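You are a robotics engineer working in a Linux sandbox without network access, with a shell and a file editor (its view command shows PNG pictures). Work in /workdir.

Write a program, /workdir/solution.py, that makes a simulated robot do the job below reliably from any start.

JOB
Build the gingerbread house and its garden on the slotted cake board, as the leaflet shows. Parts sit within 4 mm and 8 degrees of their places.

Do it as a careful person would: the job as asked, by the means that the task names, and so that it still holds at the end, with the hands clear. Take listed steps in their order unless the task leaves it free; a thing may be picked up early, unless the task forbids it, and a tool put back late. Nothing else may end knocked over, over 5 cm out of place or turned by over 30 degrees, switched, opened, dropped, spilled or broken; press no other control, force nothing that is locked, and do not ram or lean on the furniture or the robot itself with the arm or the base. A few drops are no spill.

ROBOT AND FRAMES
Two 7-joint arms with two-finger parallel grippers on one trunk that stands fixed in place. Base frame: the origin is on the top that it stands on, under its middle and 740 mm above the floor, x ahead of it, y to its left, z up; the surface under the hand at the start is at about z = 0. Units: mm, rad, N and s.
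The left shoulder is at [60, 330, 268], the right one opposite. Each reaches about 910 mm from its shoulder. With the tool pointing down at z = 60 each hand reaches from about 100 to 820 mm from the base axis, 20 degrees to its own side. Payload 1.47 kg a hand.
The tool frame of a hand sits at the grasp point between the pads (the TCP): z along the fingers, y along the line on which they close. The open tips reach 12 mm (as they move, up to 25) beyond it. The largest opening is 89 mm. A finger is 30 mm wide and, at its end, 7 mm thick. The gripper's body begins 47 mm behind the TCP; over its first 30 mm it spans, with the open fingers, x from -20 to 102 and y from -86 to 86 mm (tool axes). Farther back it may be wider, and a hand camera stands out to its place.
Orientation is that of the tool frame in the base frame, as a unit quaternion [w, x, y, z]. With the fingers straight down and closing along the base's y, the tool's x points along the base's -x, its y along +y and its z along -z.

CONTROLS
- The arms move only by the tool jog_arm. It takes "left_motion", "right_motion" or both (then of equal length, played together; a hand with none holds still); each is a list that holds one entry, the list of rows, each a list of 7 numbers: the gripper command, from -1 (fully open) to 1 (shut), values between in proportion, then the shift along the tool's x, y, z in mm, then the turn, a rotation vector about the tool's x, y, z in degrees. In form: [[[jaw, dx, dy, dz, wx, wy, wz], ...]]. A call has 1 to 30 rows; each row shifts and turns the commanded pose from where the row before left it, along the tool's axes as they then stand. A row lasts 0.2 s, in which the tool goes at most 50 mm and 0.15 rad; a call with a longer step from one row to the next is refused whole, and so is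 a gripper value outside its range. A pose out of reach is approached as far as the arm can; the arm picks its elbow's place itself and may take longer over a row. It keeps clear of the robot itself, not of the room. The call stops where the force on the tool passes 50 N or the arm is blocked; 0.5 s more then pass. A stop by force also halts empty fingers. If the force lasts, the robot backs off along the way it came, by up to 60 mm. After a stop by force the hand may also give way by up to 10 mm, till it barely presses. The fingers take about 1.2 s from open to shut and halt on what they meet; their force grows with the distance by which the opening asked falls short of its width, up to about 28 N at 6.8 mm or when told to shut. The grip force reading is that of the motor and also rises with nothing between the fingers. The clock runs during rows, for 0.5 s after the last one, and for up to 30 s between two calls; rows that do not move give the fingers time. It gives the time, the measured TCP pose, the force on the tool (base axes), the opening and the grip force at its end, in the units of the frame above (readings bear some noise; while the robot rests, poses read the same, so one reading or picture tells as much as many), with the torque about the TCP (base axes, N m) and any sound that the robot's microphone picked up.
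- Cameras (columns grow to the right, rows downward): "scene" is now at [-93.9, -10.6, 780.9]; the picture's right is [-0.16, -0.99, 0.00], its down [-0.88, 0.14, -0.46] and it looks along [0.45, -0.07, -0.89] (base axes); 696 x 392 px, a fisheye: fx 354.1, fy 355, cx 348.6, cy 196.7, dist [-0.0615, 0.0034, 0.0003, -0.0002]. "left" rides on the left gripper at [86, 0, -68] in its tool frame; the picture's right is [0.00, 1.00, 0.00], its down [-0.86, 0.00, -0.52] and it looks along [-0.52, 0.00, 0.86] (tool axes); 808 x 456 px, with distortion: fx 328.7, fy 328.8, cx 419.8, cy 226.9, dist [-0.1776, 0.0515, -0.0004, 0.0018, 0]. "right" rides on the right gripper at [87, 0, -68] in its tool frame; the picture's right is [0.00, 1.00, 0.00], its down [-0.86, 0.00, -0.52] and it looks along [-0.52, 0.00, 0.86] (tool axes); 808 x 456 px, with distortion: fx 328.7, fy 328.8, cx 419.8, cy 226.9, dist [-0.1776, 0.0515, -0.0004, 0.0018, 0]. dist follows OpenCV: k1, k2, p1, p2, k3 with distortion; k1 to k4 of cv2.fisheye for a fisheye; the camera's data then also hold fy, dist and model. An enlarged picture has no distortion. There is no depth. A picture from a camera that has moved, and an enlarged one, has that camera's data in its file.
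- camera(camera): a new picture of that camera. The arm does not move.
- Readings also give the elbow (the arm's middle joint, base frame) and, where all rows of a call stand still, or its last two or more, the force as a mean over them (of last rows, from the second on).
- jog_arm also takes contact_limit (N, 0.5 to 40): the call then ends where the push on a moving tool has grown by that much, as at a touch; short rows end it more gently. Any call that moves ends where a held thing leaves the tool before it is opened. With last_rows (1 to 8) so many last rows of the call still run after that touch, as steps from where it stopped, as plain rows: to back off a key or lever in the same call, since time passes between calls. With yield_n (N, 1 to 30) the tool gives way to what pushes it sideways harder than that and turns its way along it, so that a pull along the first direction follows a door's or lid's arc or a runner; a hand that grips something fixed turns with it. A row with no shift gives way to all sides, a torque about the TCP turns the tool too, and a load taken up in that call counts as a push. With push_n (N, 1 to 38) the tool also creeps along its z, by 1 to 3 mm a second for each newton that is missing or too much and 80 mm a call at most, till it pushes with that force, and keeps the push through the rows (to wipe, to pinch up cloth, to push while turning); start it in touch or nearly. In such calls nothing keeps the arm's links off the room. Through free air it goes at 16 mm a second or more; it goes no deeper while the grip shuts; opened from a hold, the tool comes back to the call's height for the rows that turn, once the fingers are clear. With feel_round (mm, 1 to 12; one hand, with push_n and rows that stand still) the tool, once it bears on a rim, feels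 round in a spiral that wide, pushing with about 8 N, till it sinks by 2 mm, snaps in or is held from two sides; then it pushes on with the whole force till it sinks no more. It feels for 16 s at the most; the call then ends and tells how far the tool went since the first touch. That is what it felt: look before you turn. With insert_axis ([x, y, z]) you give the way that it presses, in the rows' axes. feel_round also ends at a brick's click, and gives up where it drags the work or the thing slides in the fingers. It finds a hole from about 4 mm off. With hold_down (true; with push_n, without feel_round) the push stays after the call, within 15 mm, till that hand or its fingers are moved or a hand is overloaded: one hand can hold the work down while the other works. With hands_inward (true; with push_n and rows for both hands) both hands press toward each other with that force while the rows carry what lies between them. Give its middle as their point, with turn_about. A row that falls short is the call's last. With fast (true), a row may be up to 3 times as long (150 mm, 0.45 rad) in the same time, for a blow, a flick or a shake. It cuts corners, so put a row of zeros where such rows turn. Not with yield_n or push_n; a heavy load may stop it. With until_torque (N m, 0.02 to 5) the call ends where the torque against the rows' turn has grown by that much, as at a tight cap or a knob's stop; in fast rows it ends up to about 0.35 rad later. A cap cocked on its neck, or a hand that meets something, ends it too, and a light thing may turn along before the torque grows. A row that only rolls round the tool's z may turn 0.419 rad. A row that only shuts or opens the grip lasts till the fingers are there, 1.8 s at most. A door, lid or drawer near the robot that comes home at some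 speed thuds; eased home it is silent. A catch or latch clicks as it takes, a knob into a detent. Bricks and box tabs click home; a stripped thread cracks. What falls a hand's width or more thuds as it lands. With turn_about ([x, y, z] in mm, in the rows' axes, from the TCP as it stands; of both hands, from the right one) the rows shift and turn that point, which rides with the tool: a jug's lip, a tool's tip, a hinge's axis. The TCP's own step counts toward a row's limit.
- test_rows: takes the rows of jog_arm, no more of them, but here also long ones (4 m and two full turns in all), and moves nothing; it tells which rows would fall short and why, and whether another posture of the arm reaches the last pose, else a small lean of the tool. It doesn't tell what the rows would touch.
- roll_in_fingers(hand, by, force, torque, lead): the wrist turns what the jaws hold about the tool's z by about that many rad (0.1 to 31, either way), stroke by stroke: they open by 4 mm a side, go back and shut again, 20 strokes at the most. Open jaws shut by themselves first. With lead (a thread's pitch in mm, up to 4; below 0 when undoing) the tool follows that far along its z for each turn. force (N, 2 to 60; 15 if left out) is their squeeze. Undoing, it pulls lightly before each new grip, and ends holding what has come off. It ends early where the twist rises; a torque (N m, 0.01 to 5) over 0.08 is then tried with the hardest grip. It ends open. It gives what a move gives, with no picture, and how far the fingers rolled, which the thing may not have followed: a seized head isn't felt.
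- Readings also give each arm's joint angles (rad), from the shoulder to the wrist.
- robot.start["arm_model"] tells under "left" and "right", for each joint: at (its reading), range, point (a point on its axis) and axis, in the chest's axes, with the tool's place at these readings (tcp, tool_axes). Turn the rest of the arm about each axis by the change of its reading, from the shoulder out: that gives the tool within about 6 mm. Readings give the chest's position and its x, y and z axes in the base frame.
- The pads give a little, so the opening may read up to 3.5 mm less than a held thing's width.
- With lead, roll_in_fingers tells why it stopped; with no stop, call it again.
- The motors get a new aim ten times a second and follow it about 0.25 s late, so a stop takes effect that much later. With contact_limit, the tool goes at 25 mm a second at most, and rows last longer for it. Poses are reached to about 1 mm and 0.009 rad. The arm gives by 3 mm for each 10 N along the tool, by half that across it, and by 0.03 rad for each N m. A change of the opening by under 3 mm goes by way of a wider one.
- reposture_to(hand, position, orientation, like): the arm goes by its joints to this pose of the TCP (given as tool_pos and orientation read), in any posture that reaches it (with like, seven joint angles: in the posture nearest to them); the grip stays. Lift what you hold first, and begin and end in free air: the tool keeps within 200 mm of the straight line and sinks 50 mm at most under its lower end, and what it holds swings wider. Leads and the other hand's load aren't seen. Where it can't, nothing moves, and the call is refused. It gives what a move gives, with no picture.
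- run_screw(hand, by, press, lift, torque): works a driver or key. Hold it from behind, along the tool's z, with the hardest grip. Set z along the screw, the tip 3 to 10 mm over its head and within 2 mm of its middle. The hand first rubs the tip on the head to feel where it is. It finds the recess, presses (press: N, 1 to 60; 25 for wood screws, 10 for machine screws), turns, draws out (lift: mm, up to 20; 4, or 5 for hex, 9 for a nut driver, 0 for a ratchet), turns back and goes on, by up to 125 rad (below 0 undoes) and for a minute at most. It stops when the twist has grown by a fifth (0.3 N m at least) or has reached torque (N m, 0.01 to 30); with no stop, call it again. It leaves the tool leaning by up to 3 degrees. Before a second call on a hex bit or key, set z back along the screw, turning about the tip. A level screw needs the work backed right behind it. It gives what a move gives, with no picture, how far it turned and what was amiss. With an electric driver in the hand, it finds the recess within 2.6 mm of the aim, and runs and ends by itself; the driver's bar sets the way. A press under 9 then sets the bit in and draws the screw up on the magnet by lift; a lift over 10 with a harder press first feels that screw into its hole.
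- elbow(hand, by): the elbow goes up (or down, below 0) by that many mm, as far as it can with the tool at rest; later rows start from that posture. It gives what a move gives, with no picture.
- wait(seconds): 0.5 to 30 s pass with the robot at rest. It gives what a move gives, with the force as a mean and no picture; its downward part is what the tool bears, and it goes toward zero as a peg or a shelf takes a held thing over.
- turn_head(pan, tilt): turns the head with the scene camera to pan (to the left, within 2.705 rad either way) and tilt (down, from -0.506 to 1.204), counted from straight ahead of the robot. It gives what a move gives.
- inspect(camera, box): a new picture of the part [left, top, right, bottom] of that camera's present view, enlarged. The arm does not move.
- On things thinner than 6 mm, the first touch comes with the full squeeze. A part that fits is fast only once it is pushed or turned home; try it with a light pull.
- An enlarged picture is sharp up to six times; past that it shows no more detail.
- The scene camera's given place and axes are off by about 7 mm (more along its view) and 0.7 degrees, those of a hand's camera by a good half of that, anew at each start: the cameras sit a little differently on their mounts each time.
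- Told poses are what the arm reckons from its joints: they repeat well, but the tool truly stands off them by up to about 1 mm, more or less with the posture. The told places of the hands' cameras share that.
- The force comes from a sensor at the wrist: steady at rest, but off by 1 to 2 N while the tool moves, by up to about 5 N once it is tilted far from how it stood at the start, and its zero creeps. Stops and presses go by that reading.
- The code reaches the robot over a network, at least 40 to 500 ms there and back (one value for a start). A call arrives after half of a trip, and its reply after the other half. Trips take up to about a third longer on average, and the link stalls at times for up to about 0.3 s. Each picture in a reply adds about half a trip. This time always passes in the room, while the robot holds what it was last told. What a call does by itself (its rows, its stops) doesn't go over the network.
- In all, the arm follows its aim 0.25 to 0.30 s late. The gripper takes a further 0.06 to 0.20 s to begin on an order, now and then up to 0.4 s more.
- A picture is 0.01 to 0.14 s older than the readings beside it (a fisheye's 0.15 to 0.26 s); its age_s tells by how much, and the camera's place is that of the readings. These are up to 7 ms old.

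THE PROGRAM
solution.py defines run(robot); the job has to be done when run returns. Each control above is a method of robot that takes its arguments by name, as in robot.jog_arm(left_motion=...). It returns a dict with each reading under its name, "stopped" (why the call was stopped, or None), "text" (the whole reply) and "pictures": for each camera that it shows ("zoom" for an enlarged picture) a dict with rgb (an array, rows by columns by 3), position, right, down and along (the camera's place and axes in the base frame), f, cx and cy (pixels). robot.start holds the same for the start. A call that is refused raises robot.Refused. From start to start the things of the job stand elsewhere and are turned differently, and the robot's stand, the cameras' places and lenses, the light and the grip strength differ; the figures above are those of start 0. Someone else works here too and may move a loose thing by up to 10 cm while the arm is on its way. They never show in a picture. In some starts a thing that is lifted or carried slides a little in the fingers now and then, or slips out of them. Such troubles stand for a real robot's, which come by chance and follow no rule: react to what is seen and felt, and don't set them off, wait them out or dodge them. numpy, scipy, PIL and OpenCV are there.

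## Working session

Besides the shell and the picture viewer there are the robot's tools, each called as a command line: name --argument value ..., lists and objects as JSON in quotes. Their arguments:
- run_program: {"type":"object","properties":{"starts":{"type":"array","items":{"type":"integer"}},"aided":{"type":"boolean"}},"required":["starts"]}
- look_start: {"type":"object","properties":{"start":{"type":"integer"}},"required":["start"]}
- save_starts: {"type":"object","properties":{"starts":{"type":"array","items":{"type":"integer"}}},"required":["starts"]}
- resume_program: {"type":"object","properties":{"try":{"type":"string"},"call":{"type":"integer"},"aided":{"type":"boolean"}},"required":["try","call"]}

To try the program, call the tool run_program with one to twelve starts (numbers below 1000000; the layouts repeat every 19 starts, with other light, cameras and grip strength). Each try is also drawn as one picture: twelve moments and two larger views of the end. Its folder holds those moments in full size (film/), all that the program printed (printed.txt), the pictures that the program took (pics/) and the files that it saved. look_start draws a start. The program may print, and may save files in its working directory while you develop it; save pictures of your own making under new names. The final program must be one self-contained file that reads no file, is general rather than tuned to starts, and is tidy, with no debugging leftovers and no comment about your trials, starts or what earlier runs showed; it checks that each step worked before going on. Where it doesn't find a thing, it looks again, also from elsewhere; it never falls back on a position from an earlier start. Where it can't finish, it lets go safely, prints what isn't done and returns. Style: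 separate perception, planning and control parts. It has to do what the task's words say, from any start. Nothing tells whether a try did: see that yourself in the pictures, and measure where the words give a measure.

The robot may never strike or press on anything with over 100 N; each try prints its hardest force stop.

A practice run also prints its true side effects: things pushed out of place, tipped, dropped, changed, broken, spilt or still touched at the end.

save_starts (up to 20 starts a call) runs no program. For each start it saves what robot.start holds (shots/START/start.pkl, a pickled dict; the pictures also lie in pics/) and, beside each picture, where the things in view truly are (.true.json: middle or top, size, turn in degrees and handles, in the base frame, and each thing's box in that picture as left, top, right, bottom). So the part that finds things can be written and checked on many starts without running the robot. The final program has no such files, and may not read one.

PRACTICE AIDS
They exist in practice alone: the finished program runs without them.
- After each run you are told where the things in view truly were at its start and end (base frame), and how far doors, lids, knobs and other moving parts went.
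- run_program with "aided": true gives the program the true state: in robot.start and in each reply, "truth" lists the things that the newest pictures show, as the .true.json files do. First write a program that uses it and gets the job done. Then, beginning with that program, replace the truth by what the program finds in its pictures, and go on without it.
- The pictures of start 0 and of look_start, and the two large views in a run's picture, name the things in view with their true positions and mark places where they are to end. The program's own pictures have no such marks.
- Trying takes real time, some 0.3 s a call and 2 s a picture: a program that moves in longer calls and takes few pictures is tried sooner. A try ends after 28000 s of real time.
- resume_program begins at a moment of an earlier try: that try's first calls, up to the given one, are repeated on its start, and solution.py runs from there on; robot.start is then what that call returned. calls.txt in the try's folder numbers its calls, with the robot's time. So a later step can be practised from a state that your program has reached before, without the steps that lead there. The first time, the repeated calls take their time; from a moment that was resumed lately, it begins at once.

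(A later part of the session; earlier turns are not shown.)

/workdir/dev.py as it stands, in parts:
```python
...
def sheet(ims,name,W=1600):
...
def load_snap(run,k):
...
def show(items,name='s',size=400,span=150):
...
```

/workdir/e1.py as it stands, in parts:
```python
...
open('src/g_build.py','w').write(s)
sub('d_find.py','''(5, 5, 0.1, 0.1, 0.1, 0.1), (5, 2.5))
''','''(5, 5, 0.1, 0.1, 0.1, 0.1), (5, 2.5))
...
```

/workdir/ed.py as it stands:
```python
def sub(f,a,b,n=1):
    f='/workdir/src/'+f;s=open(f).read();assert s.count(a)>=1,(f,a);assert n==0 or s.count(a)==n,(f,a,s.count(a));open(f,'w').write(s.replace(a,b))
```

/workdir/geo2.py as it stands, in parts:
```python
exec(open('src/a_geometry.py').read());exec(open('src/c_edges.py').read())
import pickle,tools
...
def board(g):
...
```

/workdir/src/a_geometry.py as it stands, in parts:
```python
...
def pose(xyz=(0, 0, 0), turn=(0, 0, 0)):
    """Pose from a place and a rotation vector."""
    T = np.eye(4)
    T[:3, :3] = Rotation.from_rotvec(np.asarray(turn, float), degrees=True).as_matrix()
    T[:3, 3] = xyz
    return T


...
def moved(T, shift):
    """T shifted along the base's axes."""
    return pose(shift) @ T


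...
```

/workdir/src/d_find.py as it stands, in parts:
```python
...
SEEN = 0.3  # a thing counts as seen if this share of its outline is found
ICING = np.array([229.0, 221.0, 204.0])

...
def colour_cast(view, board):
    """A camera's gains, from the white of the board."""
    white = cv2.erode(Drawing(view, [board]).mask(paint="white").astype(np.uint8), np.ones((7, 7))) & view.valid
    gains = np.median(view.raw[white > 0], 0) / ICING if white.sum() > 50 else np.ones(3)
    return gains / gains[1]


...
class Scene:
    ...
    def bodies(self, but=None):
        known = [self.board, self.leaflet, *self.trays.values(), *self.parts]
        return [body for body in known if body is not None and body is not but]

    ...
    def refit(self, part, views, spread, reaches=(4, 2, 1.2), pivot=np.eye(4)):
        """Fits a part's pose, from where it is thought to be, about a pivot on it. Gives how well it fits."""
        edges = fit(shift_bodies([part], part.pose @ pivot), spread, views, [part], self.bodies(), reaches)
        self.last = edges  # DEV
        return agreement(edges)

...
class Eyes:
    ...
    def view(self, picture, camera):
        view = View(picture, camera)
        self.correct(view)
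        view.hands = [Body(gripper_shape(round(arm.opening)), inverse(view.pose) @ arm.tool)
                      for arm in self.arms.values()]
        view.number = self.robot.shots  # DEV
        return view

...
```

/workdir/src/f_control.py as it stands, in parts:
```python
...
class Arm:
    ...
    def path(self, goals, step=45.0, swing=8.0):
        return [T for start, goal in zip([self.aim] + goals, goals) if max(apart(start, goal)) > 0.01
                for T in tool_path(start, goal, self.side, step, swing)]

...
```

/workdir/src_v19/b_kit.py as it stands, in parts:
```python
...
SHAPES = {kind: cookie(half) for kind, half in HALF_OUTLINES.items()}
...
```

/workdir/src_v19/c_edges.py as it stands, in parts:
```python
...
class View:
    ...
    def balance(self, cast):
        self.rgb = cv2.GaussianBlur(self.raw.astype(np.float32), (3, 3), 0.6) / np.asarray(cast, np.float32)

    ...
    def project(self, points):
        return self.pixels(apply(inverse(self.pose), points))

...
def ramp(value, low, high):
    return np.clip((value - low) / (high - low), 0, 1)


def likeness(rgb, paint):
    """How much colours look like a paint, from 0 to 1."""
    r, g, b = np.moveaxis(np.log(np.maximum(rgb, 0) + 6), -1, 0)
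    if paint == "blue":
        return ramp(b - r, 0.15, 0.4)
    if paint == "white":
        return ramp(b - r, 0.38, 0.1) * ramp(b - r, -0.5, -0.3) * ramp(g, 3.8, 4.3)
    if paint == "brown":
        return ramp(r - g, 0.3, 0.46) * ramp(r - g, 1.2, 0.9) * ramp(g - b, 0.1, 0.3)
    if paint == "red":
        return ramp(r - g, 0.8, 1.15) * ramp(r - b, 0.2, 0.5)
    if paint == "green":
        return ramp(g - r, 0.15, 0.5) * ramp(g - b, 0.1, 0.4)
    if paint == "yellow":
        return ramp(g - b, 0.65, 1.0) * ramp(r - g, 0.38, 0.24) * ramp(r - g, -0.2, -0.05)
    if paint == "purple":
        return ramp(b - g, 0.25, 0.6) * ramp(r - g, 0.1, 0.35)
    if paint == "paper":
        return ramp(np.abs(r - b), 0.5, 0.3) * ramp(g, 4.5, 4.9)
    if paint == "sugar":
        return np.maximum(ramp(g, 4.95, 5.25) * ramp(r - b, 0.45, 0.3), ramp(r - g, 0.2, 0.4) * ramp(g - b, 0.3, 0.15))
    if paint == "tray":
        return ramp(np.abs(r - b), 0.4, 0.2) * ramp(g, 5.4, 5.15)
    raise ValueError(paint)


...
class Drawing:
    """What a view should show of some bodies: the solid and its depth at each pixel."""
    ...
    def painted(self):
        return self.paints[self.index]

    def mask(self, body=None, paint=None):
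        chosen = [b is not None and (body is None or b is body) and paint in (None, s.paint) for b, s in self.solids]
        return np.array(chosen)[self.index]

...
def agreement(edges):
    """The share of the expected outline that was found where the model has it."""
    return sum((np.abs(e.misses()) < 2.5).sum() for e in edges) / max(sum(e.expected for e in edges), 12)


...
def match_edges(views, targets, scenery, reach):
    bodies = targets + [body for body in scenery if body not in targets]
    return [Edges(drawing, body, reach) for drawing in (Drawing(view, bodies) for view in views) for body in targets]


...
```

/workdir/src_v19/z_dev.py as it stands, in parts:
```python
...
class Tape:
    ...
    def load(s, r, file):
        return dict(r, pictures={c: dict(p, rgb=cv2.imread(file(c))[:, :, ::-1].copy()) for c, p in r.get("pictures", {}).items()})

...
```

View /workdir/v/s.png

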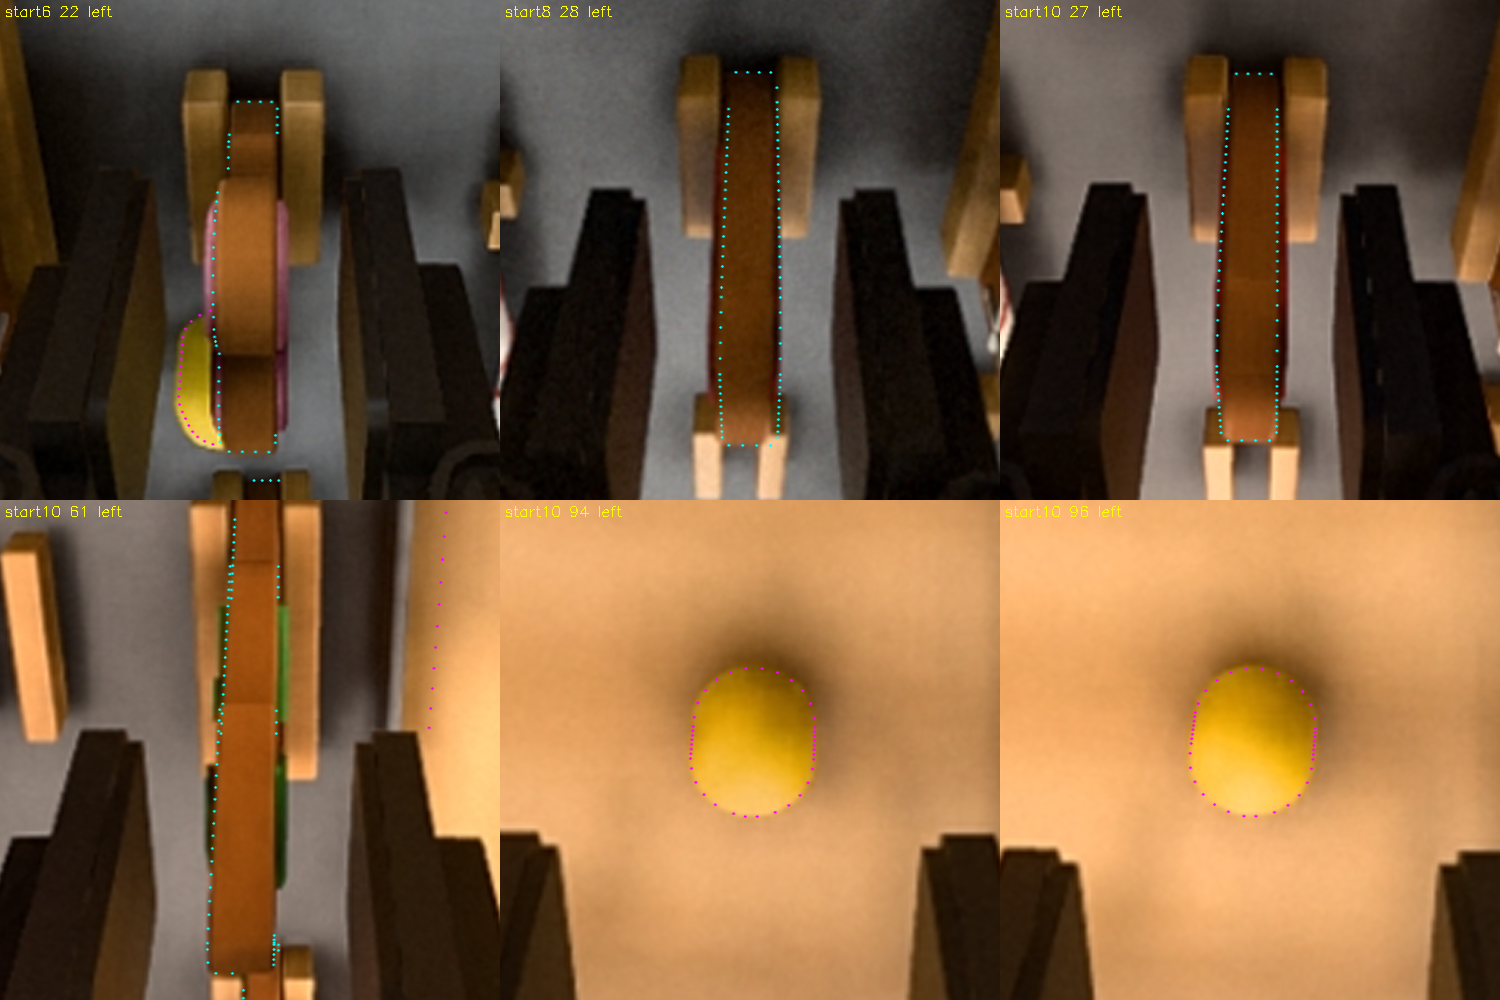

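```bash
cd /workdir && cat > t7.py <<'EOF'
from dev import *
ims=[]
for run,k,paint in [('022_start6',22,'brown'),('022_start8',28,'brown'),('022_start10',27,'brown'),('022_start10',61,'brown'),('022_start10',94,'yellow'),('022_start10',99,'yellow')]:
    sc,vs,tag=load_snap(run,k);v=vs[0];kind=tag.split(' ',1)[1]
    T=[v.pose@h.pose for h in v.hands]
    p=min([p for p in sc.parts if p.name==kind],key=lambda p:min(np.linalg.norm(p.middle-t[:3,3]) for t in T))
    u=v.project(p.middle).astype(int);L=likeness(v.rgb,paint)
    c=np.s_[u[1]-90:u[1]+90,u[0]-60:u[0]+60]
    ims+=[cv2.resize(np.hstack([np.clip(v.rgb[c],0,255).astype(np.uint8),np.repeat((L[c]*255).astype(np.uint8)[...,None],3,2)]),None,fx=2,fy=2,interpolation=0)]
    if paint=='yellow':
        print(v.raw[u[1],u[0]],v.rgb[u[1],u[0]])
        for dy in range(-24,30,4):
            c=v.rgb[u[1]+dy,u[0]];l=np.log(c+6);print(dy,c,'r-g %.2f g-b %.2f'%(l[0]-l[1],l[1]-l[2]))
sheet(ims,'s',1500)
EOF
python3 t7.py; grep -h mounts runs/0[12][0-9]_start*/log.txt | sed 's/.*\] \(\[[^]]*\] \[[^]]*\] \[[^]]*\]\)$/\1/' | sort | uniq | head -30
```

```text
[236 175  27] [240.11 174.08  27.16]
-24 [118.59  73.47  13.39] r-g 0.45 g-b 1.41
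-20 [143.07  96.03   0.43] r-g 0.38 g-b 2.76
-16 [172.07 115.86   0.46] r-g 0.38 g-b 2.94
-12 [193.17 132.97   0.72] r-g 0.36 g-b 3.03
-8 [212.72 150.36   3.48] r-g 0.34 g-b 2.80
-4 [229.09 163.92  12.41] r-g 0.32 g-b 2.22
0 [240.11 174.08  27.16] r-g 0.31 g-b 1.69
4 [248.66 183.67  47.99] r-g 0.29 g-b 1.26
8 [253.84 190.92  78.42] r-g 0.28 g-b 0.85
12 [256.76 195.75 100.95] r-g 0.26 g-b 0.63
16 [256.37 196.36 108.41] r-g 0.26 g-b 0.57
20 [226.17 162.28 106.66] r-g 0.32 g-b 0.40
24 [235.12 169.97 115.14] r-g 0.31 g-b 0.37
28 [239.48 173.69 118.5 ] r-g 0.31 g-b 0.37
[242 180  24] [246.85 179.56  24.63]
-24 [189.69 131.64   1.29] r-g 0.35 g-b 2.94
-20 [201.61 139.61   1.29] r-g 0.35 g-b 2.99
-16 [210.39 147.06   1.09] r-g 0.35 g-b 3.07
-12 [224.5  159.22   2.67] r-g 0.33 g-b 2.95
-8 [237.36 169.     4.22] r-g 0.33 g-b 2.84
-4 [245.69 176.22  11.  ] r-g 0.32 g-b 2.37
0 [246.85 179.56  24.63] r-g 0.31 g-b 1.80
4 [248.04 181.97  35.35] r-g 0.30 g-b 1.51
8 [243.54 178.03  31.23] r-g 0.30 g-b 1.60
12 [243.19 177.41  30.4 ] r-g 0.31 g-b 1.62
16 [255.15 187.61  42.24] r-g 0.30 g-b 1.39
20 [259.57 193.61  55.98] r-g 0.29 g-b 1.17
24 [259.74 194.89  59.88] r-g 0.28 g-b 1.11
28 [202.09 145.13  72.18] r-g 0.32 g-b 0.66
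[0.96 1.   1.05] [0.97 1.   1.04] [1. 1. 1.]
[0.96 1.   1.05] [0.97 1.   1.05] [1.   1.   1.01]
[0.96 1.   1.05] [0.97 1.   1.05] [1. 1. 1.]
[0.96 1.   1.05] [0.98 1.   1.05] [1. 1. 1.]
[0.97 1.   1.01] [1.01 1.   1.02] [0.98 1.   1.02]
[0.97 1.   1.03] [0.98 1.   1.03] [0.94 1.   1.07]
[0.97 1.   1.08] [0.99 1.   1.03] [0.99 1.   1.04]
[0.99 1.   1.03] [0.98 1.   1.03] [1.01 1.   1.01]
[0.99 1.   1.03] [0.99 1.   1.03] [0.97 1.   1.06]
[0.99 1.   1.03] [1.   1.   1.03] [0.97 1.   1.05]
[1.   1.   0.99] [0.99 1.   1.02] [0.98 1.   0.97]
[1.   1.   0.99] [0.99 1.   1.02] [0.99 1.   0.96]
[1.   1.   1.03] [1.02 1.   1.01] [1.06 1.   0.97]
[1. 1. 1.] [0.98 1.   1.03] [0.97 1.   1.02]
[1.01 1.   1.  ] [1.01 1.   1.01] [1.   1.   1.01]
[1.02 1.   1.  ] [0.98 1.   1.03] [1.   1.   1.01]
[1.02 1.   1.  ] [1.   1.   1.03] [0.97 1.   1.02]
[1.02 1.   1.  ] [1.   1.   1.03] [0.98 1.   1.01]
[1.02 1.   1.01] [1.01 1.   1.  ] [1.02 1.   1.  ]
[1.03 1.   1.  ] [0.99 1.   1.03] [1.   1.   1.01]
[1.03 1.   1.01] [0.98 1.   1.03] [1.   1.   1.02]
```

View /workdir/v/s.png

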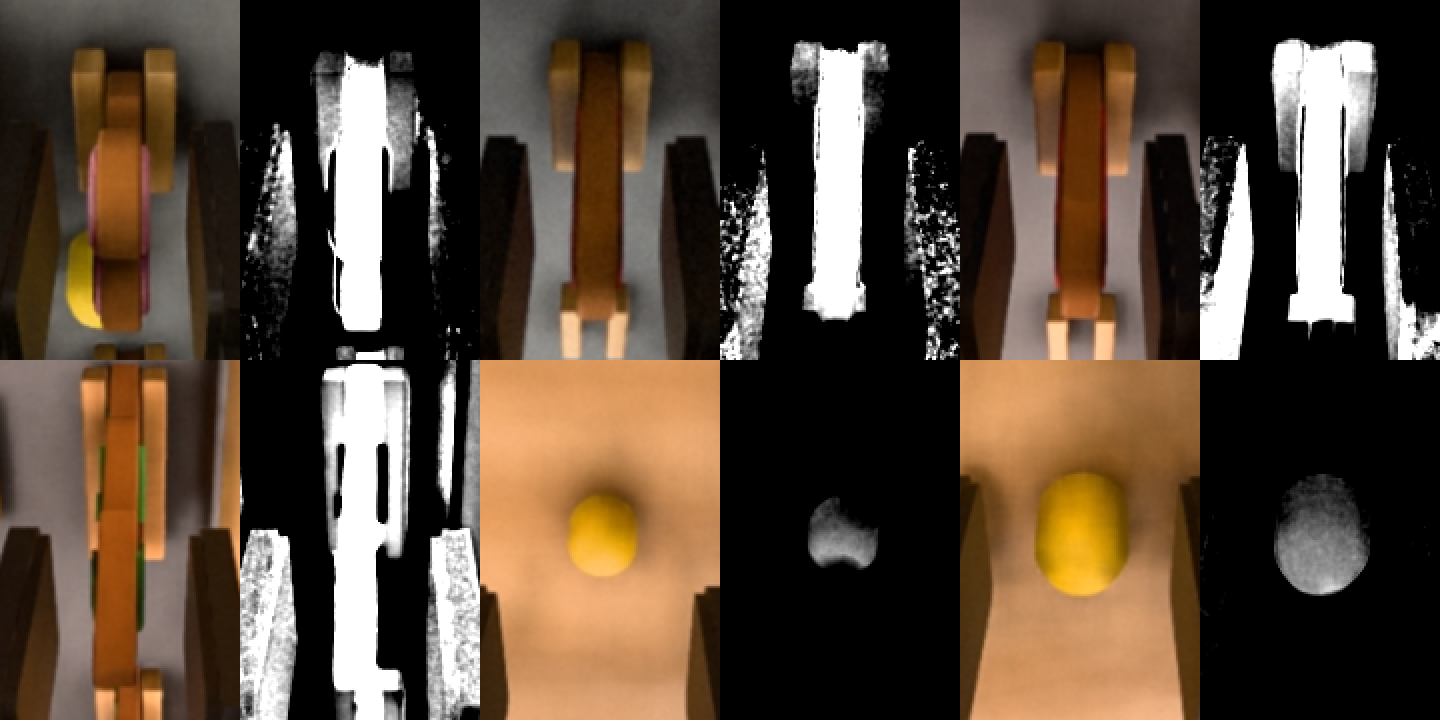

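```bash
cd /workdir && ls runs && cat > t8.py <<'EOF'
from dev import *
import sys,collections
R=collections.defaultdict(list)
runs=[r for r in sorted(glob.glob('runs/*')) if int(r.split('/')[1][:3])>=17 and os.path.exists(r+'/tape.pkl')]
import functools
for run in runs:
    try: d=pickle.load(open(run+'/tape.pkl','rb'))
    except Exception as e: continue
    for k,s in enumerate(d['snaps']):
        if not (s['tag'].startswith('pre') and (k%3==0 or 'yellow' in s['tag']) or s['tag']=='survey' or 'yellow' in s['tag']): continue
        try: sc,vs,tag=load_snap(run,k)
        except Exception as e: print(run,k,e);break
        for v in vs[:3]:
            P=Drawing(v,sc.bodies()).painted()
            for paint in ('brown','yellow','wood','table'):
                m=cv2.erode(((P==paint)&v.valid).astype(np.uint8),np.ones((5,5) if paint!='table' else (41,41)))>0
                if m.sum()>20:
                    l=np.log(np.maximum(v.rgb[m],0)+6)[::max(1,m.sum()//100)]
                    R[run,paint].append(np.c_[l[:,0]-l[:,1],l[:,1]-l[:,2],l[:,1]])
pickle.dump(dict(R),open('colours.pkl','wb'))
for paint in ('brown','yellow','wood','table'):
    print(paint)
    for run in runs:
        if (run,paint) in R:
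            a=np.vstack(R[run,paint]);print(' ',run,len(a),'r-g',np.percentile(a[:,0],[5,25,50,75,95]),'g-b',np.percentile(a[:,1],[5,25,50,75,95]))
EOF
time python3 t8.py
```

```text
002_start1
003_start0
004_start0
005_start0
006_start0
007_start0
008_start0
009_start0
009_start2
009_start3
010_start0
010_start12
010_start16
010_start8
011_start0
011_start8
012_start0
012_start16
012_start8
013_start0
013_start12
013_start16
013_start8
014_start0
014_start12
015_start0
015_start12
015_start5
015_start8
016_start0
017_start0
018_start0
019_start1
019_start10
019_start2
019_start3
019_start4
019_start6
019_start7
019_start9
020_start0
021_start0
022_start1
022_start10
022_start6
022_start8
brown
  runs/017_start0 412 r-g [0.2  0.41 0.5  0.59 0.65] g-b [0.01 0.31 0.69 1.   1.51]
  runs/018_start0 303 r-g [0.19 0.34 0.47 0.53 0.64] g-b [0.18 0.42 0.68 0.97 1.41]
  runs/019_start1 304 r-g [0.18 0.35 0.49 0.56 0.64] g-b [0.17 0.37 0.67 0.93 1.32]
  runs/019_start10 912 r-g [0.13 0.48 0.56 0.64 0.73] g-b [0.18 0.71 0.91 1.24 1.7 ]
  runs/019_start2 808 r-g [0.17 0.46 0.52 0.57 0.65] g-b [0.23 0.66 0.84 1.14 1.56]
  runs/019_start3 708 r-g [0.17 0.46 0.51 0.56 0.65] g-b [0.19 0.64 0.78 1.08 1.57]
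  runs/019_start4 1617 r-g [0.09 0.46 0.53 0.57 0.67] g-b [0.14 0.7  0.93 1.26 1.67]
  runs/019_start6 1722 r-g [0.06 0.47 0.54 0.59 0.68] g-b [0.13 0.71 0.97 1.31 1.68]
  runs/019_start7 1824 r-g [0.09 0.46 0.54 0.58 0.64] g-b [0.17 0.72 1.03 1.3  1.65]
  runs/019_start9 1723 r-g [0.13 0.49 0.55 0.62 0.68] g-b [0.18 0.71 0.98 1.32 1.65]
  runs/020_start0 305 r-g [0.19 0.35 0.49 0.54 0.64] g-b [0.18 0.42 0.68 0.92 1.34]
  runs/021_start0 303 r-g [0.2  0.36 0.48 0.52 0.63] g-b [0.2  0.46 0.71 0.94 1.38]
  runs/022_start1 2429 r-g [0.1  0.47 0.54 0.59 0.65] g-b [0.16 0.67 0.94 1.25 1.58]
  runs/022_start10 3231 r-g [0.13 0.49 0.57 0.65 0.74] g-b [0.16 0.68 0.97 1.3  1.68]
  runs/022_start6 2324 r-g [0.1  0.49 0.54 0.58 0.66] g-b [0.18 0.74 0.94 1.27 1.69]
  runs/022_start8 2324 r-g [0.11 0.48 0.54 0.58 0.65] g-b [0.15 0.7  0.92 1.21 1.63]
yellow
  runs/017_start0 264 r-g [0.16 0.2  0.23 0.26 0.29] g-b [0.5  0.84 1.64 2.41 2.84]
  runs/018_start0 130 r-g [0.23 0.24 0.26 0.27 0.28] g-b [0.44 0.57 1.19 1.78 2.35]
  runs/019_start1 299 r-g [0.14 0.17 0.19 0.25 0.28] g-b [0.52 0.65 0.9  1.76 2.85]
  runs/019_start10 498 r-g [0.16 0.24 0.32 0.35 0.38] g-b [0.63 1.05 1.94 2.53 2.92]
  runs/019_start2 420 r-g [0.16 0.21 0.25 0.27 0.29] g-b [0.57 1.05 1.84 2.41 2.86]
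  runs/019_start3 536 r-g [0.15 0.18 0.21 0.23 0.26] g-b [0.54 0.8  1.55 2.47 2.83]
  runs/019_start4 1136 r-g [0.17 0.21 0.22 0.25 0.28] g-b [0.62 1.55 2.2  2.51 2.89]
  runs/019_start6 1579 r-g [0.17 0.2  0.22 0.25 0.28] g-b [0.75 1.6  2.23 2.51 2.81]
  runs/019_start7 1121 r-g [0.14 0.18 0.21 0.22 0.25] g-b [0.52 0.83 1.86 2.47 2.8 ]
  runs/019_start9 1611 r-g [0.16 0.22 0.25 0.27 0.31] g-b [0.65 1.53 2.24 2.57 2.79]
  runs/020_start0 130 r-g [0.22 0.24 0.25 0.27 0.29] g-b [0.44 0.59 1.21 1.89 2.55]
  runs/021_start0 126 r-g [0.23 0.24 0.26 0.27 0.29] g-b [0.42 0.52 0.88 1.78 2.38]
  runs/022_start1 1401 r-g [0.16 0.2  0.22 0.26 0.29] g-b [0.6  1.04 1.98 2.5  2.89]
  runs/022_start10 2257 r-g [0.18 0.24 0.28 0.34 0.38] g-b [0.55 1.29 2.1  2.54 2.96]
  runs/022_start6 1928 r-g [0.14 0.2  0.22 0.24 0.27] g-b [0.78 1.46 2.24 2.6  2.87]
  runs/022_start8 1819 r-g [0.16 0.21 0.23 0.26 0.31] g-b [0.63 1.58 2.21 2.6  3.  ]
wood
  runs/017_start0 426 r-g [0.26 0.3  0.34 0.37 0.42] g-b [0.4  0.53 0.7  0.87 1.17]
  runs/018_start0 316 r-g [0.27 0.3  0.34 0.37 0.41] g-b [0.4  0.54 0.66 0.82 0.96]
  runs/019_start1 310 r-g [0.27 0.32 0.36 0.4  0.46] g-b [0.43 0.52 0.67 0.84 1.1 ]
  runs/019_start10 961 r-g [0.27 0.34 0.39 0.46 0.54] g-b [0.36 0.5  0.74 1.07 1.55]
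  runs/019_start2 839 r-g [0.24 0.29 0.34 0.39 0.47] g-b [0.37 0.49 0.67 0.94 1.43]
  runs/019_start3 755 r-g [0.24 0.3  0.35 0.4  0.49] g-b [0.35 0.49 0.69 0.99 1.46]
  runs/019_start4 1621 r-g [0.22 0.28 0.34 0.39 0.46] g-b [0.32 0.49 0.72 1.02 1.45]
  runs/019_start6 1139 r-g [0.19 0.28 0.33 0.39 0.48] g-b [0.28 0.47 0.64 0.98 1.57]
  runs/019_start7 1378 r-g [0.23 0.3  0.36 0.41 0.48] g-b [0.35 0.52 0.8  1.18 1.66]
  runs/019_start9 1204 r-g [0.16 0.29 0.35 0.41 0.47] g-b [0.24 0.46 0.68 1.01 1.49]
  runs/020_start0 319 r-g [0.27 0.3  0.34 0.37 0.41] g-b [0.42 0.54 0.67 0.81 1.07]
  runs/021_start0 313 r-g [0.26 0.3  0.34 0.36 0.41] g-b [0.39 0.52 0.64 0.81 1.06]
  runs/022_start1 1789 r-g [0.23 0.29 0.35 0.4  0.47] g-b [0.33 0.46 0.71 1.03 1.48]
  runs/022_start10 3704 r-g [0.16 0.32 0.4  0.49 0.57] g-b [0.14 0.45 0.71 1.14 1.58]
  runs/022_start6 2042 r-g [0.22 0.29 0.36 0.42 0.5 ] g-b [0.34 0.49 0.79 1.16 1.63]
  runs/022_start8 2065 r-g [0.22 0.28 0.33 0.4  0.49] g-b [0.33 0.44 0.6  1.05 1.55]
table
  runs/017_start0 404 r-g [0.03 0.12 0.22 0.26 0.32] g-b [0.05 0.12 0.33 0.41 0.53]
  runs/018_start0 303 r-g [0.03 0.08 0.22 0.26 0.31] g-b [0.05 0.11 0.26 0.41 0.54]
  runs/019_start1 303 r-g [0.03 0.08 0.22 0.26 0.35] g-b [0.06 0.1  0.24 0.42 0.53]
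  runs/019_start10 909 r-g [0.06 0.23 0.28 0.34 0.48] g-b [0.07 0.27 0.4  0.48 0.64]
  runs/019_start2 808 r-g [0.05 0.19 0.23 0.27 0.38] g-b [0.08 0.21 0.35 0.43 0.59]
  runs/019_start3 707 r-g [0.05 0.19 0.24 0.27 0.35] g-b [0.07 0.2  0.37 0.45 0.57]
  runs/019_start4 1818 r-g [0.06 0.22 0.24 0.27 0.36] g-b [0.08 0.29 0.4  0.47 0.59]
  runs/019_start6 1818 r-g [0.06 0.2  0.24 0.27 0.35] g-b [0.09 0.24 0.38 0.46 0.56]
  runs/019_start7 1818 r-g [0.03 0.2  0.23 0.27 0.35] g-b [0.05 0.2  0.36 0.45 0.57]
  runs/019_start9 1818 r-g [0.03 0.21 0.24 0.3  0.43] g-b [0.06 0.26 0.39 0.46 0.58]
  runs/020_start0 303 r-g [0.03 0.08 0.22 0.26 0.3 ] g-b [0.05 0.1  0.3  0.42 0.55]
  runs/021_start0 303 r-g [0.03 0.08 0.22 0.26 0.32] g-b [0.05 0.11 0.31 0.43 0.55]
  runs/022_start1 2525 r-g [0.04 0.2  0.23 0.26 0.37] g-b [0.06 0.25 0.36 0.43 0.55]
  runs/022_start10 3939 r-g [0.03 0.22 0.29 0.34 0.41] g-b [0.05 0.18 0.37 0.45 0.57]
  runs/022_start6 2626 r-g [0.06 0.21 0.24 0.27 0.35] g-b [0.1  0.28 0.4  0.46 0.57]
  runs/022_start8 2727 r-g [0.04 0.21 0.24 0.27 0.35] g-b [0.05 0.29 0.39 0.45 0.58]
real	0m47.920s
user	0m45.322s
sys	0m0.848s
```

```bash
cd /workdir && cat > t8.py <<'EOF'
from dev import *
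runs=[r for r in sorted(glob.glob('runs/*')) if r.split('/')[1][:3] in('019','022') and os.path.exists(r+'/tape.pkl')]
for run in runs:
    sc,vs,tag=load_snap(run,0)
    print(run)
    for cam in ('left','right','scene'):
        out={}
        for v in vs:
            if v.camera!=cam: continue
            P=Drawing(v,sc.bodies()).painted()
            for paint in ('white','tray','brown','table','blue'):
                m=cv2.erode(((P==paint)&v.valid).astype(np.uint8),np.ones((5,5) if paint!='table' else (41,41)))>0
                if m.sum()>50:
                    l=np.log(v.raw[m]+6.);out.setdefault(paint,[]).append(np.median(np.c_[l[:,0]-l[:,1],l[:,1]-l[:,2],v.raw[m][:,1]],0))
        print('  ',cam.ljust(5),*[f"{p} {np.median(a,0)}" for p,a in out.items()])
EOF
sed -i 's/^from dev import \*/from dev import *\nimport os/' t8.py; time python3 t8.py
```

```text
runs/019_start1
   left  white [  0.     0.06 241.  ] tray [ -0.01   0.01 118.  ] brown [  0.46   0.66 105.  ] table [  0.21   0.4  141.  ] blue [ -0.37  -0.2  174.  ]
   right white [  0.02   0.05 244.  ] tray [  0.01   0.01 108.  ] brown [  0.48   0.7  106.  ] table [  0.22   0.37 158.  ] blue [ -0.34  -0.2  181.  ]
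   scene white [  0.03   0.08 246.  ] tray [  0.08   0.03 106.  ] brown [  0.56   0.72 107.  ] table [  0.25   0.23 181.  ] blue [ -0.28  -0.18 181.  ]
runs/019_start10
   left  white [  0.02   0.11 250.  ] tray [  0.11   0.08 117.  ] brown [  0.58   0.82 101.  ] table [  0.33   0.48 129.  ] blue [ -0.27  -0.14 179.  ]
   right white [  0.02   0.05 246.  ] tray [  0.02   0.01 105.  ] brown [  0.49   0.75 104.  ] table [  0.24   0.39 153.  ] blue [ -0.34  -0.2  178.  ]
   scene white [  0.03   0.08 245.  ] tray [  0.05   0.05 107.  ] brown [ 0.53  0.83 94.  ] table [  0.22   0.23 173.  ] blue [ -0.32  -0.17 176.  ]
runs/019_start2
   left  white [  0.02   0.04 208.  ] tray [  0.01   0.01 102.  ] brown [ 0.48  0.67 90.  ] table [  0.22   0.37 114.  ] blue [ -0.36  -0.21 154.  ]
   right white [  0.02   0.05 242.  ] tray [  0.01   0.01 108.  ] brown [  0.49   0.7  108.  ] table [  0.23   0.38 166.  ] blue [ -0.33  -0.2  176.  ]
   scene white [  0.     0.01 254.  ] tray [  0.01   0.01 116.  ] brown [  0.48   0.69 109.  ] table [  0.18   0.19 185.  ] blue [ -0.36  -0.21 187.  ]
runs/019_start3
   left  white [  0.05   0.07 216.  ] tray [  0.04   0.02 104.  ] brown [ 0.51  0.7  90.  ] table [  0.26   0.41 128.  ] blue [ -0.34  -0.19 152.  ]
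   right white [  0.02   0.04 248.  ] tray [  0.01   0.   110.  ] brown [  0.48   0.69 107.  ] table [  0.23   0.36 161.  ] blue [ -0.34  -0.21 183.  ]
   scene white [  0.03   0.06 236.  ] tray [  0.02   0.01 101.  ] brown [ 0.5   0.78 88.  ] table [  0.16   0.17 161.  ] blue [ -0.36  -0.21 157.  ]
runs/019_start4
   left  white [  0.05   0.08 234.  ] tray [  0.04   0.04 107.  ] brown [  0.52   0.76 101.  ] table [  0.26   0.44 134.  ] blue [ -0.33  -0.18 168.  ]
   right white [  0.04   0.07 239.  ] tray [  0.04   0.04 100.  ] brown [  0.51   0.79 103.  ] table [  0.25   0.42 153.  ] blue [ -0.32  -0.18 172.  ]
   scene white [  0.06   0.07 215.  ] tray [ 0.05  0.04 91.  ] brown [ 0.51  0.75 91.  ] table [  0.24   0.24 158.  ] blue [ -0.32  -0.19 155.  ]
runs/019_start6
   left  white [  0.     0.02 254.  ] tray [ -0.01   0.   121.  ] brown [  0.46   0.69 108.  ] table [  0.22   0.39 144.  ] blue [ -0.38  -0.22 179.  ]
   right white [  0.03   0.05 245.  ] tray [  0.02   0.01 107.  ] brown [  0.5    0.73 103.  ] table [  0.24   0.39 157.  ] blue [ -0.33  -0.2  176.  ]
   scene white [  0.03   0.06 232.  ] tray [ 0.02  0.02 91.  ] brown [ 0.51  0.89 80.  ] table [  0.21   0.22 148.  ] blue [ -0.38  -0.21 147.  ]
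runs/019_start7
   left  white [  0.03   0.07 244.  ] tray [  0.02   0.03 122.  ] brown [  0.49   0.75 105.  ] table [  0.25   0.43 143.  ] blue [ -0.35  -0.19 177.  ]
   right white [  0.04   0.07 235.  ] tray [  0.04   0.04 102.  ] brown [  0.51   0.76 103.  ] table [  0.24   0.4  151.  ] blue [ -0.31  -0.18 176.  ]
   scene white [  0.05   0.08 225.  ] tray [ 0.05  0.05 94.  ] brown [ 0.51  0.76 98.  ] table [  0.22   0.26 168.  ] blue [ -0.32  -0.17 167.  ]
runs/019_start9
   left  white [  0.02   0.06 224.  ] tray [  0.02   0.03 107.  ] brown [  0.48   0.7  103.  ] table [  0.24   0.42 131.  ] blue [ -0.35  -0.19 168.  ]
   right white [  0.05   0.06 233.  ] tray [  0.05   0.02 103.  ] brown [  0.52   0.74 102.  ] table [  0.26   0.39 150.  ] blue [ -0.3   -0.19 174.  ]
   scene white [  0.     0.07 254.  ] tray [  0.09   0.06 116.  ] brown [  0.53   0.72 118.  ] table [  0.21   0.25 191.  ] blue [ -0.27  -0.16 195.  ]
runs/022_start1
   left  white [  0.     0.06 232.  ] tray [ -0.01   0.01 113.  ] brown [  0.47   0.68 103.  ] table [  0.22   0.39 132.  ] blue [ -0.38  -0.2  168.  ]
   right white [  0.02   0.05 239.  ] tray [  0.01   0.01 107.  ] brown [  0.48   0.69 107.  ] table [  0.22   0.36 154.  ] blue [ -0.34  -0.2  178.  ]
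   scene white [  0.03   0.08 246.  ] tray [  0.08   0.03 109.  ] brown [  0.55   0.7  108.  ] table [  0.25   0.23 180.  ] blue [ -0.28  -0.18 181.  ]
runs/022_start10
   left  white [  0.    0.1 254. ] tray [  0.1    0.08 118.  ] brown [  0.58   0.78 110.  ] table [  0.33   0.49 126.  ] blue [ -0.27  -0.14 184.  ]
   right white [  0.02   0.06 231.  ] tray [ 0.02  0.01 98.  ] brown [  0.49   0.72 102.  ] table [  0.23   0.38 142.  ] blue [ -0.34  -0.2  168.  ]
   scene white [  0.03   0.09 244.  ] tray [  0.05   0.05 107.  ] brown [ 0.53  0.8  93.  ] table [  0.22   0.23 172.  ] blue [ -0.32  -0.17 176.  ]
runs/022_start6
   left  white [  0.     0.02 254.  ] tray [ -0.01   0.   109.  ] brown [  0.46   0.66 114.  ] table [  0.23   0.41 148.  ] blue [ -0.38  -0.22 186.  ]
   right white [  0.02   0.05 249.  ] tray [  0.03   0.01 114.  ] brown [ 0.5   0.73 98.  ] table [  0.24   0.38 166.  ] blue [ -0.33  -0.2  178.  ]
   scene white [  0.03   0.06 233.  ] tray [ 0.02  0.02 91.  ] brown [ 0.51  0.88 81.  ] table [  0.21   0.22 147.  ] blue [ -0.38  -0.21 146.  ]
runs/022_start8
   left  white [  0.03   0.06 238.  ] tray [ 0.02  0.02 95.  ] brown [ 0.52  0.94 78.  ] table [  0.25   0.42 133.  ] blue [ -0.36  -0.2  166.  ]
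   right white [  0.     0.05 252.  ] tray [  0.02   0.01 107.  ] brown [ 0.52  0.9  76.  ] table [  0.23   0.37 158.  ] blue [ -0.34  -0.21 173.  ]
   scene white [  0.06   0.08 233.  ] tray [  0.04   0.03 101.  ] brown [ 0.52  0.81 88.  ] table [  0.26   0.32 155.  ] blue [ -0.34  -0.19 153.  ]
real	0m16.817s
user	0m15.794s
sys	0m0.410s
```

```bash
cd /workdir && cat > t9.py <<'EOF'
from dev import *
import os,sys,collections
res=collections.defaultdict(list)
rng=np.random.default_rng(0)
for run in sorted(glob.glob('runs/022*')):
    d=pickle.load(open(run+'/tape.pkl','rb'))
    sc,vs,tag=load_snap(run,0)
    casts={c:np.median([colour_cast(v,sc.board) for v in vs[4:] if v.camera==c],0) for c in ('left','right','scene')}
    for k,s in enumerate(d['snaps']):
        t=s['tag'].split(' ')[0]
        if t not in('pre','held','placed'): continue
        sc,vs,tag=load_snap(run,k);kind=tag.split(' ',1)[1]
        for v in vs: v.balance(casts[v.camera])
        T=[vs[0].pose@h.pose for h in vs[0].hands]
        p=min([p for p in sc.parts if p.name==kind],key=lambda p:min(np.linalg.norm(p.middle-t[:3,3]) for t in T))
        res[t,kind].append(agreement(match_edges(vs,[p],sc.bodies(),1.2)))
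        if t=='pre' and len(sys.argv)>1:
            a=rng.uniform(0,6.3);p.pose=moved(p.pose,rng.uniform(15,40)*np.array([np.cos(a),np.sin(a),0]))
            res['off',kind].append(sc.refit(p,vs,(1.5,1.5,.3,.1,.1,.1)))
for kind in SHAPES:
    print(kind.ljust(17),*[f"{t} {min(res[t,kind]):.2f} {np.mean(res[t,kind]):.2f} {max(res[t,kind]):.2f} |" for t in('pre','held','placed','off') if res[t,kind]])
EOF
python3 t9.py > /tmp/old.txt &
sleep 3
python3 - <<'EOF'
from ed import sub
sub('d_find.py','ICING = np.array([229.0, 221.0, 204.0])','BOARD_BLUE = np.array([124.0, 175.0, 214.0])')
sub('d_find.py','''    """A camera's gains, from the white of the board."""
    white = cv2.erode(Drawing(view, [board]).mask(paint="white").astype(np.uint8), np.ones((7, 7))) & view.valid
    gains = np.median(view.raw[white > 0], 0) / ICING if white.sum() > 50 else np.ones(3)
''','''    """A camera's gains, from the blue of the board."""
    blue = cv2.erode(Drawing(view, [board]).mask(paint="blue").astype(np.uint8), np.ones((7, 7))) & view.valid
    gains = np.median(view.raw[blue > 0], 0) / BOARD_BLUE if blue.sum() > 50 else np.ones(3)
''')
sub('c_edges.py','return ramp(r - g, 0.3, 0.46) * ramp(r - g, 1.2, 0.9)','return ramp(r - g - 0.1 * (g - b), 0.25, 0.39) * ramp(r - g, 1.2, 0.9)')
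sub('c_edges.py','ramp(r - g, 0.38, 0.24)','ramp(r - g - 0.04 * (g - b), 0.33, 0.22)')
EOF
time python3 t9.py off; wait; cat /tmp/old.txt
```

```text
window gable      pre 0.87 0.93 0.99 | held 0.71 0.84 0.95 | placed 0.93 0.97 0.99 | off 0.03 0.22 0.61 |
door gable        pre 0.92 0.97 0.99 | held 0.91 0.94 0.98 | placed 0.93 0.94 0.95 | off 0.04 0.16 0.69 |
side wall         pre 0.78 0.92 0.97 | held 0.42 0.73 0.86 | placed 0.92 0.97 1.00 | off 0.00 0.11 0.74 |
heart             pre 0.65 0.82 0.97 | held 0.34 0.65 0.87 | placed 0.90 0.91 0.96 | off 0.00 0.08 0.44 |
door              pre 0.50 0.81 1.00 | held 0.53 0.74 0.88 | placed 0.80 0.91 0.96 | off 0.00 0.05 0.22 |
tree foot         pre 0.80 0.95 1.00 | held 0.73 0.86 0.96 | placed 0.89 0.93 0.96 | off 0.00 0.09 0.47 |
tree top          pre 0.70 0.86 0.97 | held 0.66 0.80 0.98 | placed 0.91 0.94 0.98 | off 0.00 0.16 0.69 |
fence             pre 0.69 0.92 1.00 | held 0.62 0.75 0.88 | placed 0.86 0.93 0.96 | off 0.00 0.11 0.41 |
roof panel        pre 0.89 0.94 1.00 | held 0.38 0.60 0.75 | placed 0.59 0.91 0.97 | off 0.01 0.25 0.49 |
peppermint stick  pre 0.66 0.81 0.94 | held 0.51 0.62 0.71 | placed 0.90 0.93 0.97 | off 0.00 0.16 0.75 |
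red gumdrop       pre 0.80 0.92 1.00 | held 0.60 0.72 0.82 | placed 0.97 0.99 1.00 | off 0.00 0.00 0.03 |
green gumdrop     pre 0.90 0.98 1.00 | held 0.44 0.66 0.85 | placed 0.88 0.92 0.98 | off 0.00 0.00 0.00 |
yellow gumdrop    pre 0.75 0.92 1.00 | held 0.54 0.63 0.80 | placed 0.96 0.99 1.00 | off 0.00 0.00 0.02 |
purple gumdrop    pre 0.85 0.98 1.00 | held 0.44 0.75 0.98 | placed 0.89 0.93 0.94 | off 0.00 0.00 0.00 |
window gable      pre 0.83 0.87 0.90 | held 0.69 0.84 0.95 | placed 0.92 0.96 0.99 |
door gable        pre 0.91 0.96 0.99 | held 0.92 0.94 0.98 | placed 0.93 0.94 0.95 |
side wall         pre 0.74 0.84 0.90 | held 0.51 0.74 0.86 | placed 0.92 0.96 1.00 |
heart             pre 0.60 0.80 0.95 | held 0.37 0.67 0.89 | placed 0.90 0.91 0.94 |
door              pre 0.44 0.75 1.00 | held 0.56 0.74 0.92 | placed 0.81 0.91 0.96 |
tree foot         pre 0.79 0.94 1.00 | held 0.73 0.86 0.96 | placed 0.88 0.92 0.95 |
tree top          pre 0.56 0.81 0.97 | held 0.59 0.79 0.98 | placed 0.92 0.94 0.97 |
fence             pre 0.69 0.88 1.00 | held 0.64 0.76 0.88 | placed 0.86 0.93 0.97 |
roof panel        pre 0.89 0.94 1.00 | held 0.38 0.60 0.75 | placed 0.52 0.90 0.97 |
peppermint stick  pre 0.65 0.81 0.94 | held 0.51 0.62 0.70 | placed 0.90 0.93 0.96 |
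red gumdrop       pre 0.83 0.92 1.00 | held 0.60 0.73 0.84 | placed 0.97 0.99 1.00 |
green gumdrop     pre 0.84 0.98 1.00 | held 0.44 0.66 0.85 | placed 0.89 0.92 0.98 |
yellow gumdrop    pre 0.28 0.71 1.00 | held 0.49 0.59 0.77 | placed 0.95 0.98 1.00 |
purple gumdrop    pre 0.83 0.97 1.00 | held 0.44 0.75 0.98 | placed 0.89 0.93 0.94 |
real	2m8.436s
user	4m3.513s
sys	0m2.084s
```

```bash
cd /workdir && python3 - <<'EOF'
import re,glob
for run in sorted(glob.glob('runs/022*')):
    kind=None
    for l in open(run+'/log.txt'):
        if l.startswith('====='): kind=l[6:].rsplit(' ',1)[0]
        m=re.match(r'(held|placed)#(\d+) .* agree (\[.*\)\])',l)
        if m:
            a=eval(m[3]);q=sum(x*n for x,n in a)/max(12,sum(n for x,n in a))
            if q<0.55: print(run,kind,l.strip()[:210],round(q,2))
EOF
```

```text
runs/022_start1 side wall held#14 [ 0.13 -0.07  0.5   0.01 -0.13  0.17] agree [(0.58, 7), (0.58, 7), (0.42, 5)] truth-est [-0.9 -0.2  0.1] yaw -0.4 tilt 0 0.54
runs/022_start1 side wall held#19 [ 0.25 -0.21 -0.7   0.03 -0.3  -0.  ] agree [(0.5, 6), (0.42, 6), (0.0, 2)] truth-est [-0.   0.2  0.2] yaw -0.1 tilt 0 0.39
runs/022_start10 side wall held#14 [-0.07  0.29  0.42 -0.04  0.12  0.22] agree [(0.42, 7), (0.42, 5), (0.33, 4)] truth-est [-0.1 -0.3 -0.1] yaw -0.1 tilt 0 0.4
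runs/022_start10 roof panel held#37 [-0.72 -0.26 -0.35 -0.31  0.25 -0.08] agree [(0.82, 136), (0.0, 140), (0.41, 63)] truth-est [ 0.6 -0.4  0.8] yaw 0.5 tilt 41 0.41
runs/022_start10 roof panel placed#39 [ 0.6   0.9   0.19 -0.21  0.51 -0.09] agree [(0.98, 137), (0.04, 133), (0.61, 67)] truth-est [0.2 0.7 0.3] yaw -0.5 tilt 40 0.54
runs/022_start6 side wall held#19 [ 0.02 -0.12 -0.13  0.02 -0.04 -0.04] agree [(0.0, 1), (0.58, 7), (0.5, 8)] truth-est [-0.3  0.5 -0.1] yaw 0.0 tilt 0 0.5
runs/022_start6 roof panel held#37 [-0.07  0.6   0.51  0.17 -1.02  1.41] agree [(0.52, 158), (0.56, 164), (0.51, 78)] truth-est [-0.2  1.1 -0.6] yaw -0.5 tilt 41 0.53
runs/022_start6 roof panel held#38 [ 1.09 -1.5   0.    1.39  0.05 -0.17] agree [(0.54, 116), (0.69, 119), (0.21, 47)] truth-est [ 1.  -0.2  0.8] yaw -1.9 tilt 40 0.55
runs/022_start6 red gumdrop held#83 [ 0.04 -0.55 -0.33 -0.03 -0.14 -0.04] agree [(0.58, 11), (0.0, 0), (0.0, 0)] 0.53
runs/022_start6 purple gumdrop held#98 [-0.32  0.27  1.02  0.02  0.56  0.  ] agree [(0.42, 10), (0.25, 3), (0.0, 0)] 0.38
runs/022_start8 side wall held#15 [-0.1  -0.17  0.44  0.03  0.1  -0.06] agree [(0.33, 5), (0.42, 5), (0.33, 5)] truth-est [-0.8  0.1  0. ] yaw -0.2 tilt 1 0.36
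runs/022_start8 side wall held#20 [ 0.07  0.48  0.32 -0.07 -0.09 -0.07] agree [(0.42, 5), (0.17, 3), (0.0, 1)] truth-est [-0.1  0.3  0.2] yaw -0.3 tilt 1 0.22
runs/022_start8 heart held#25 [-0.97 -0.94  0.41 -0.2   1.44  0.1 ] agree [(0.6, 15), (0.58, 10), (0.43, 14)] truth-est [-2.2  0.5  0.3] yaw -0.6 tilt 1 0.53
```

```bash
cd /workdir && python3 -c "
from dev import *
show([('022_start8',20),('022_start10',37),('022_start8',25),('022_start6',98)],size=380,span=150)
"
```

```text
(no output)
```

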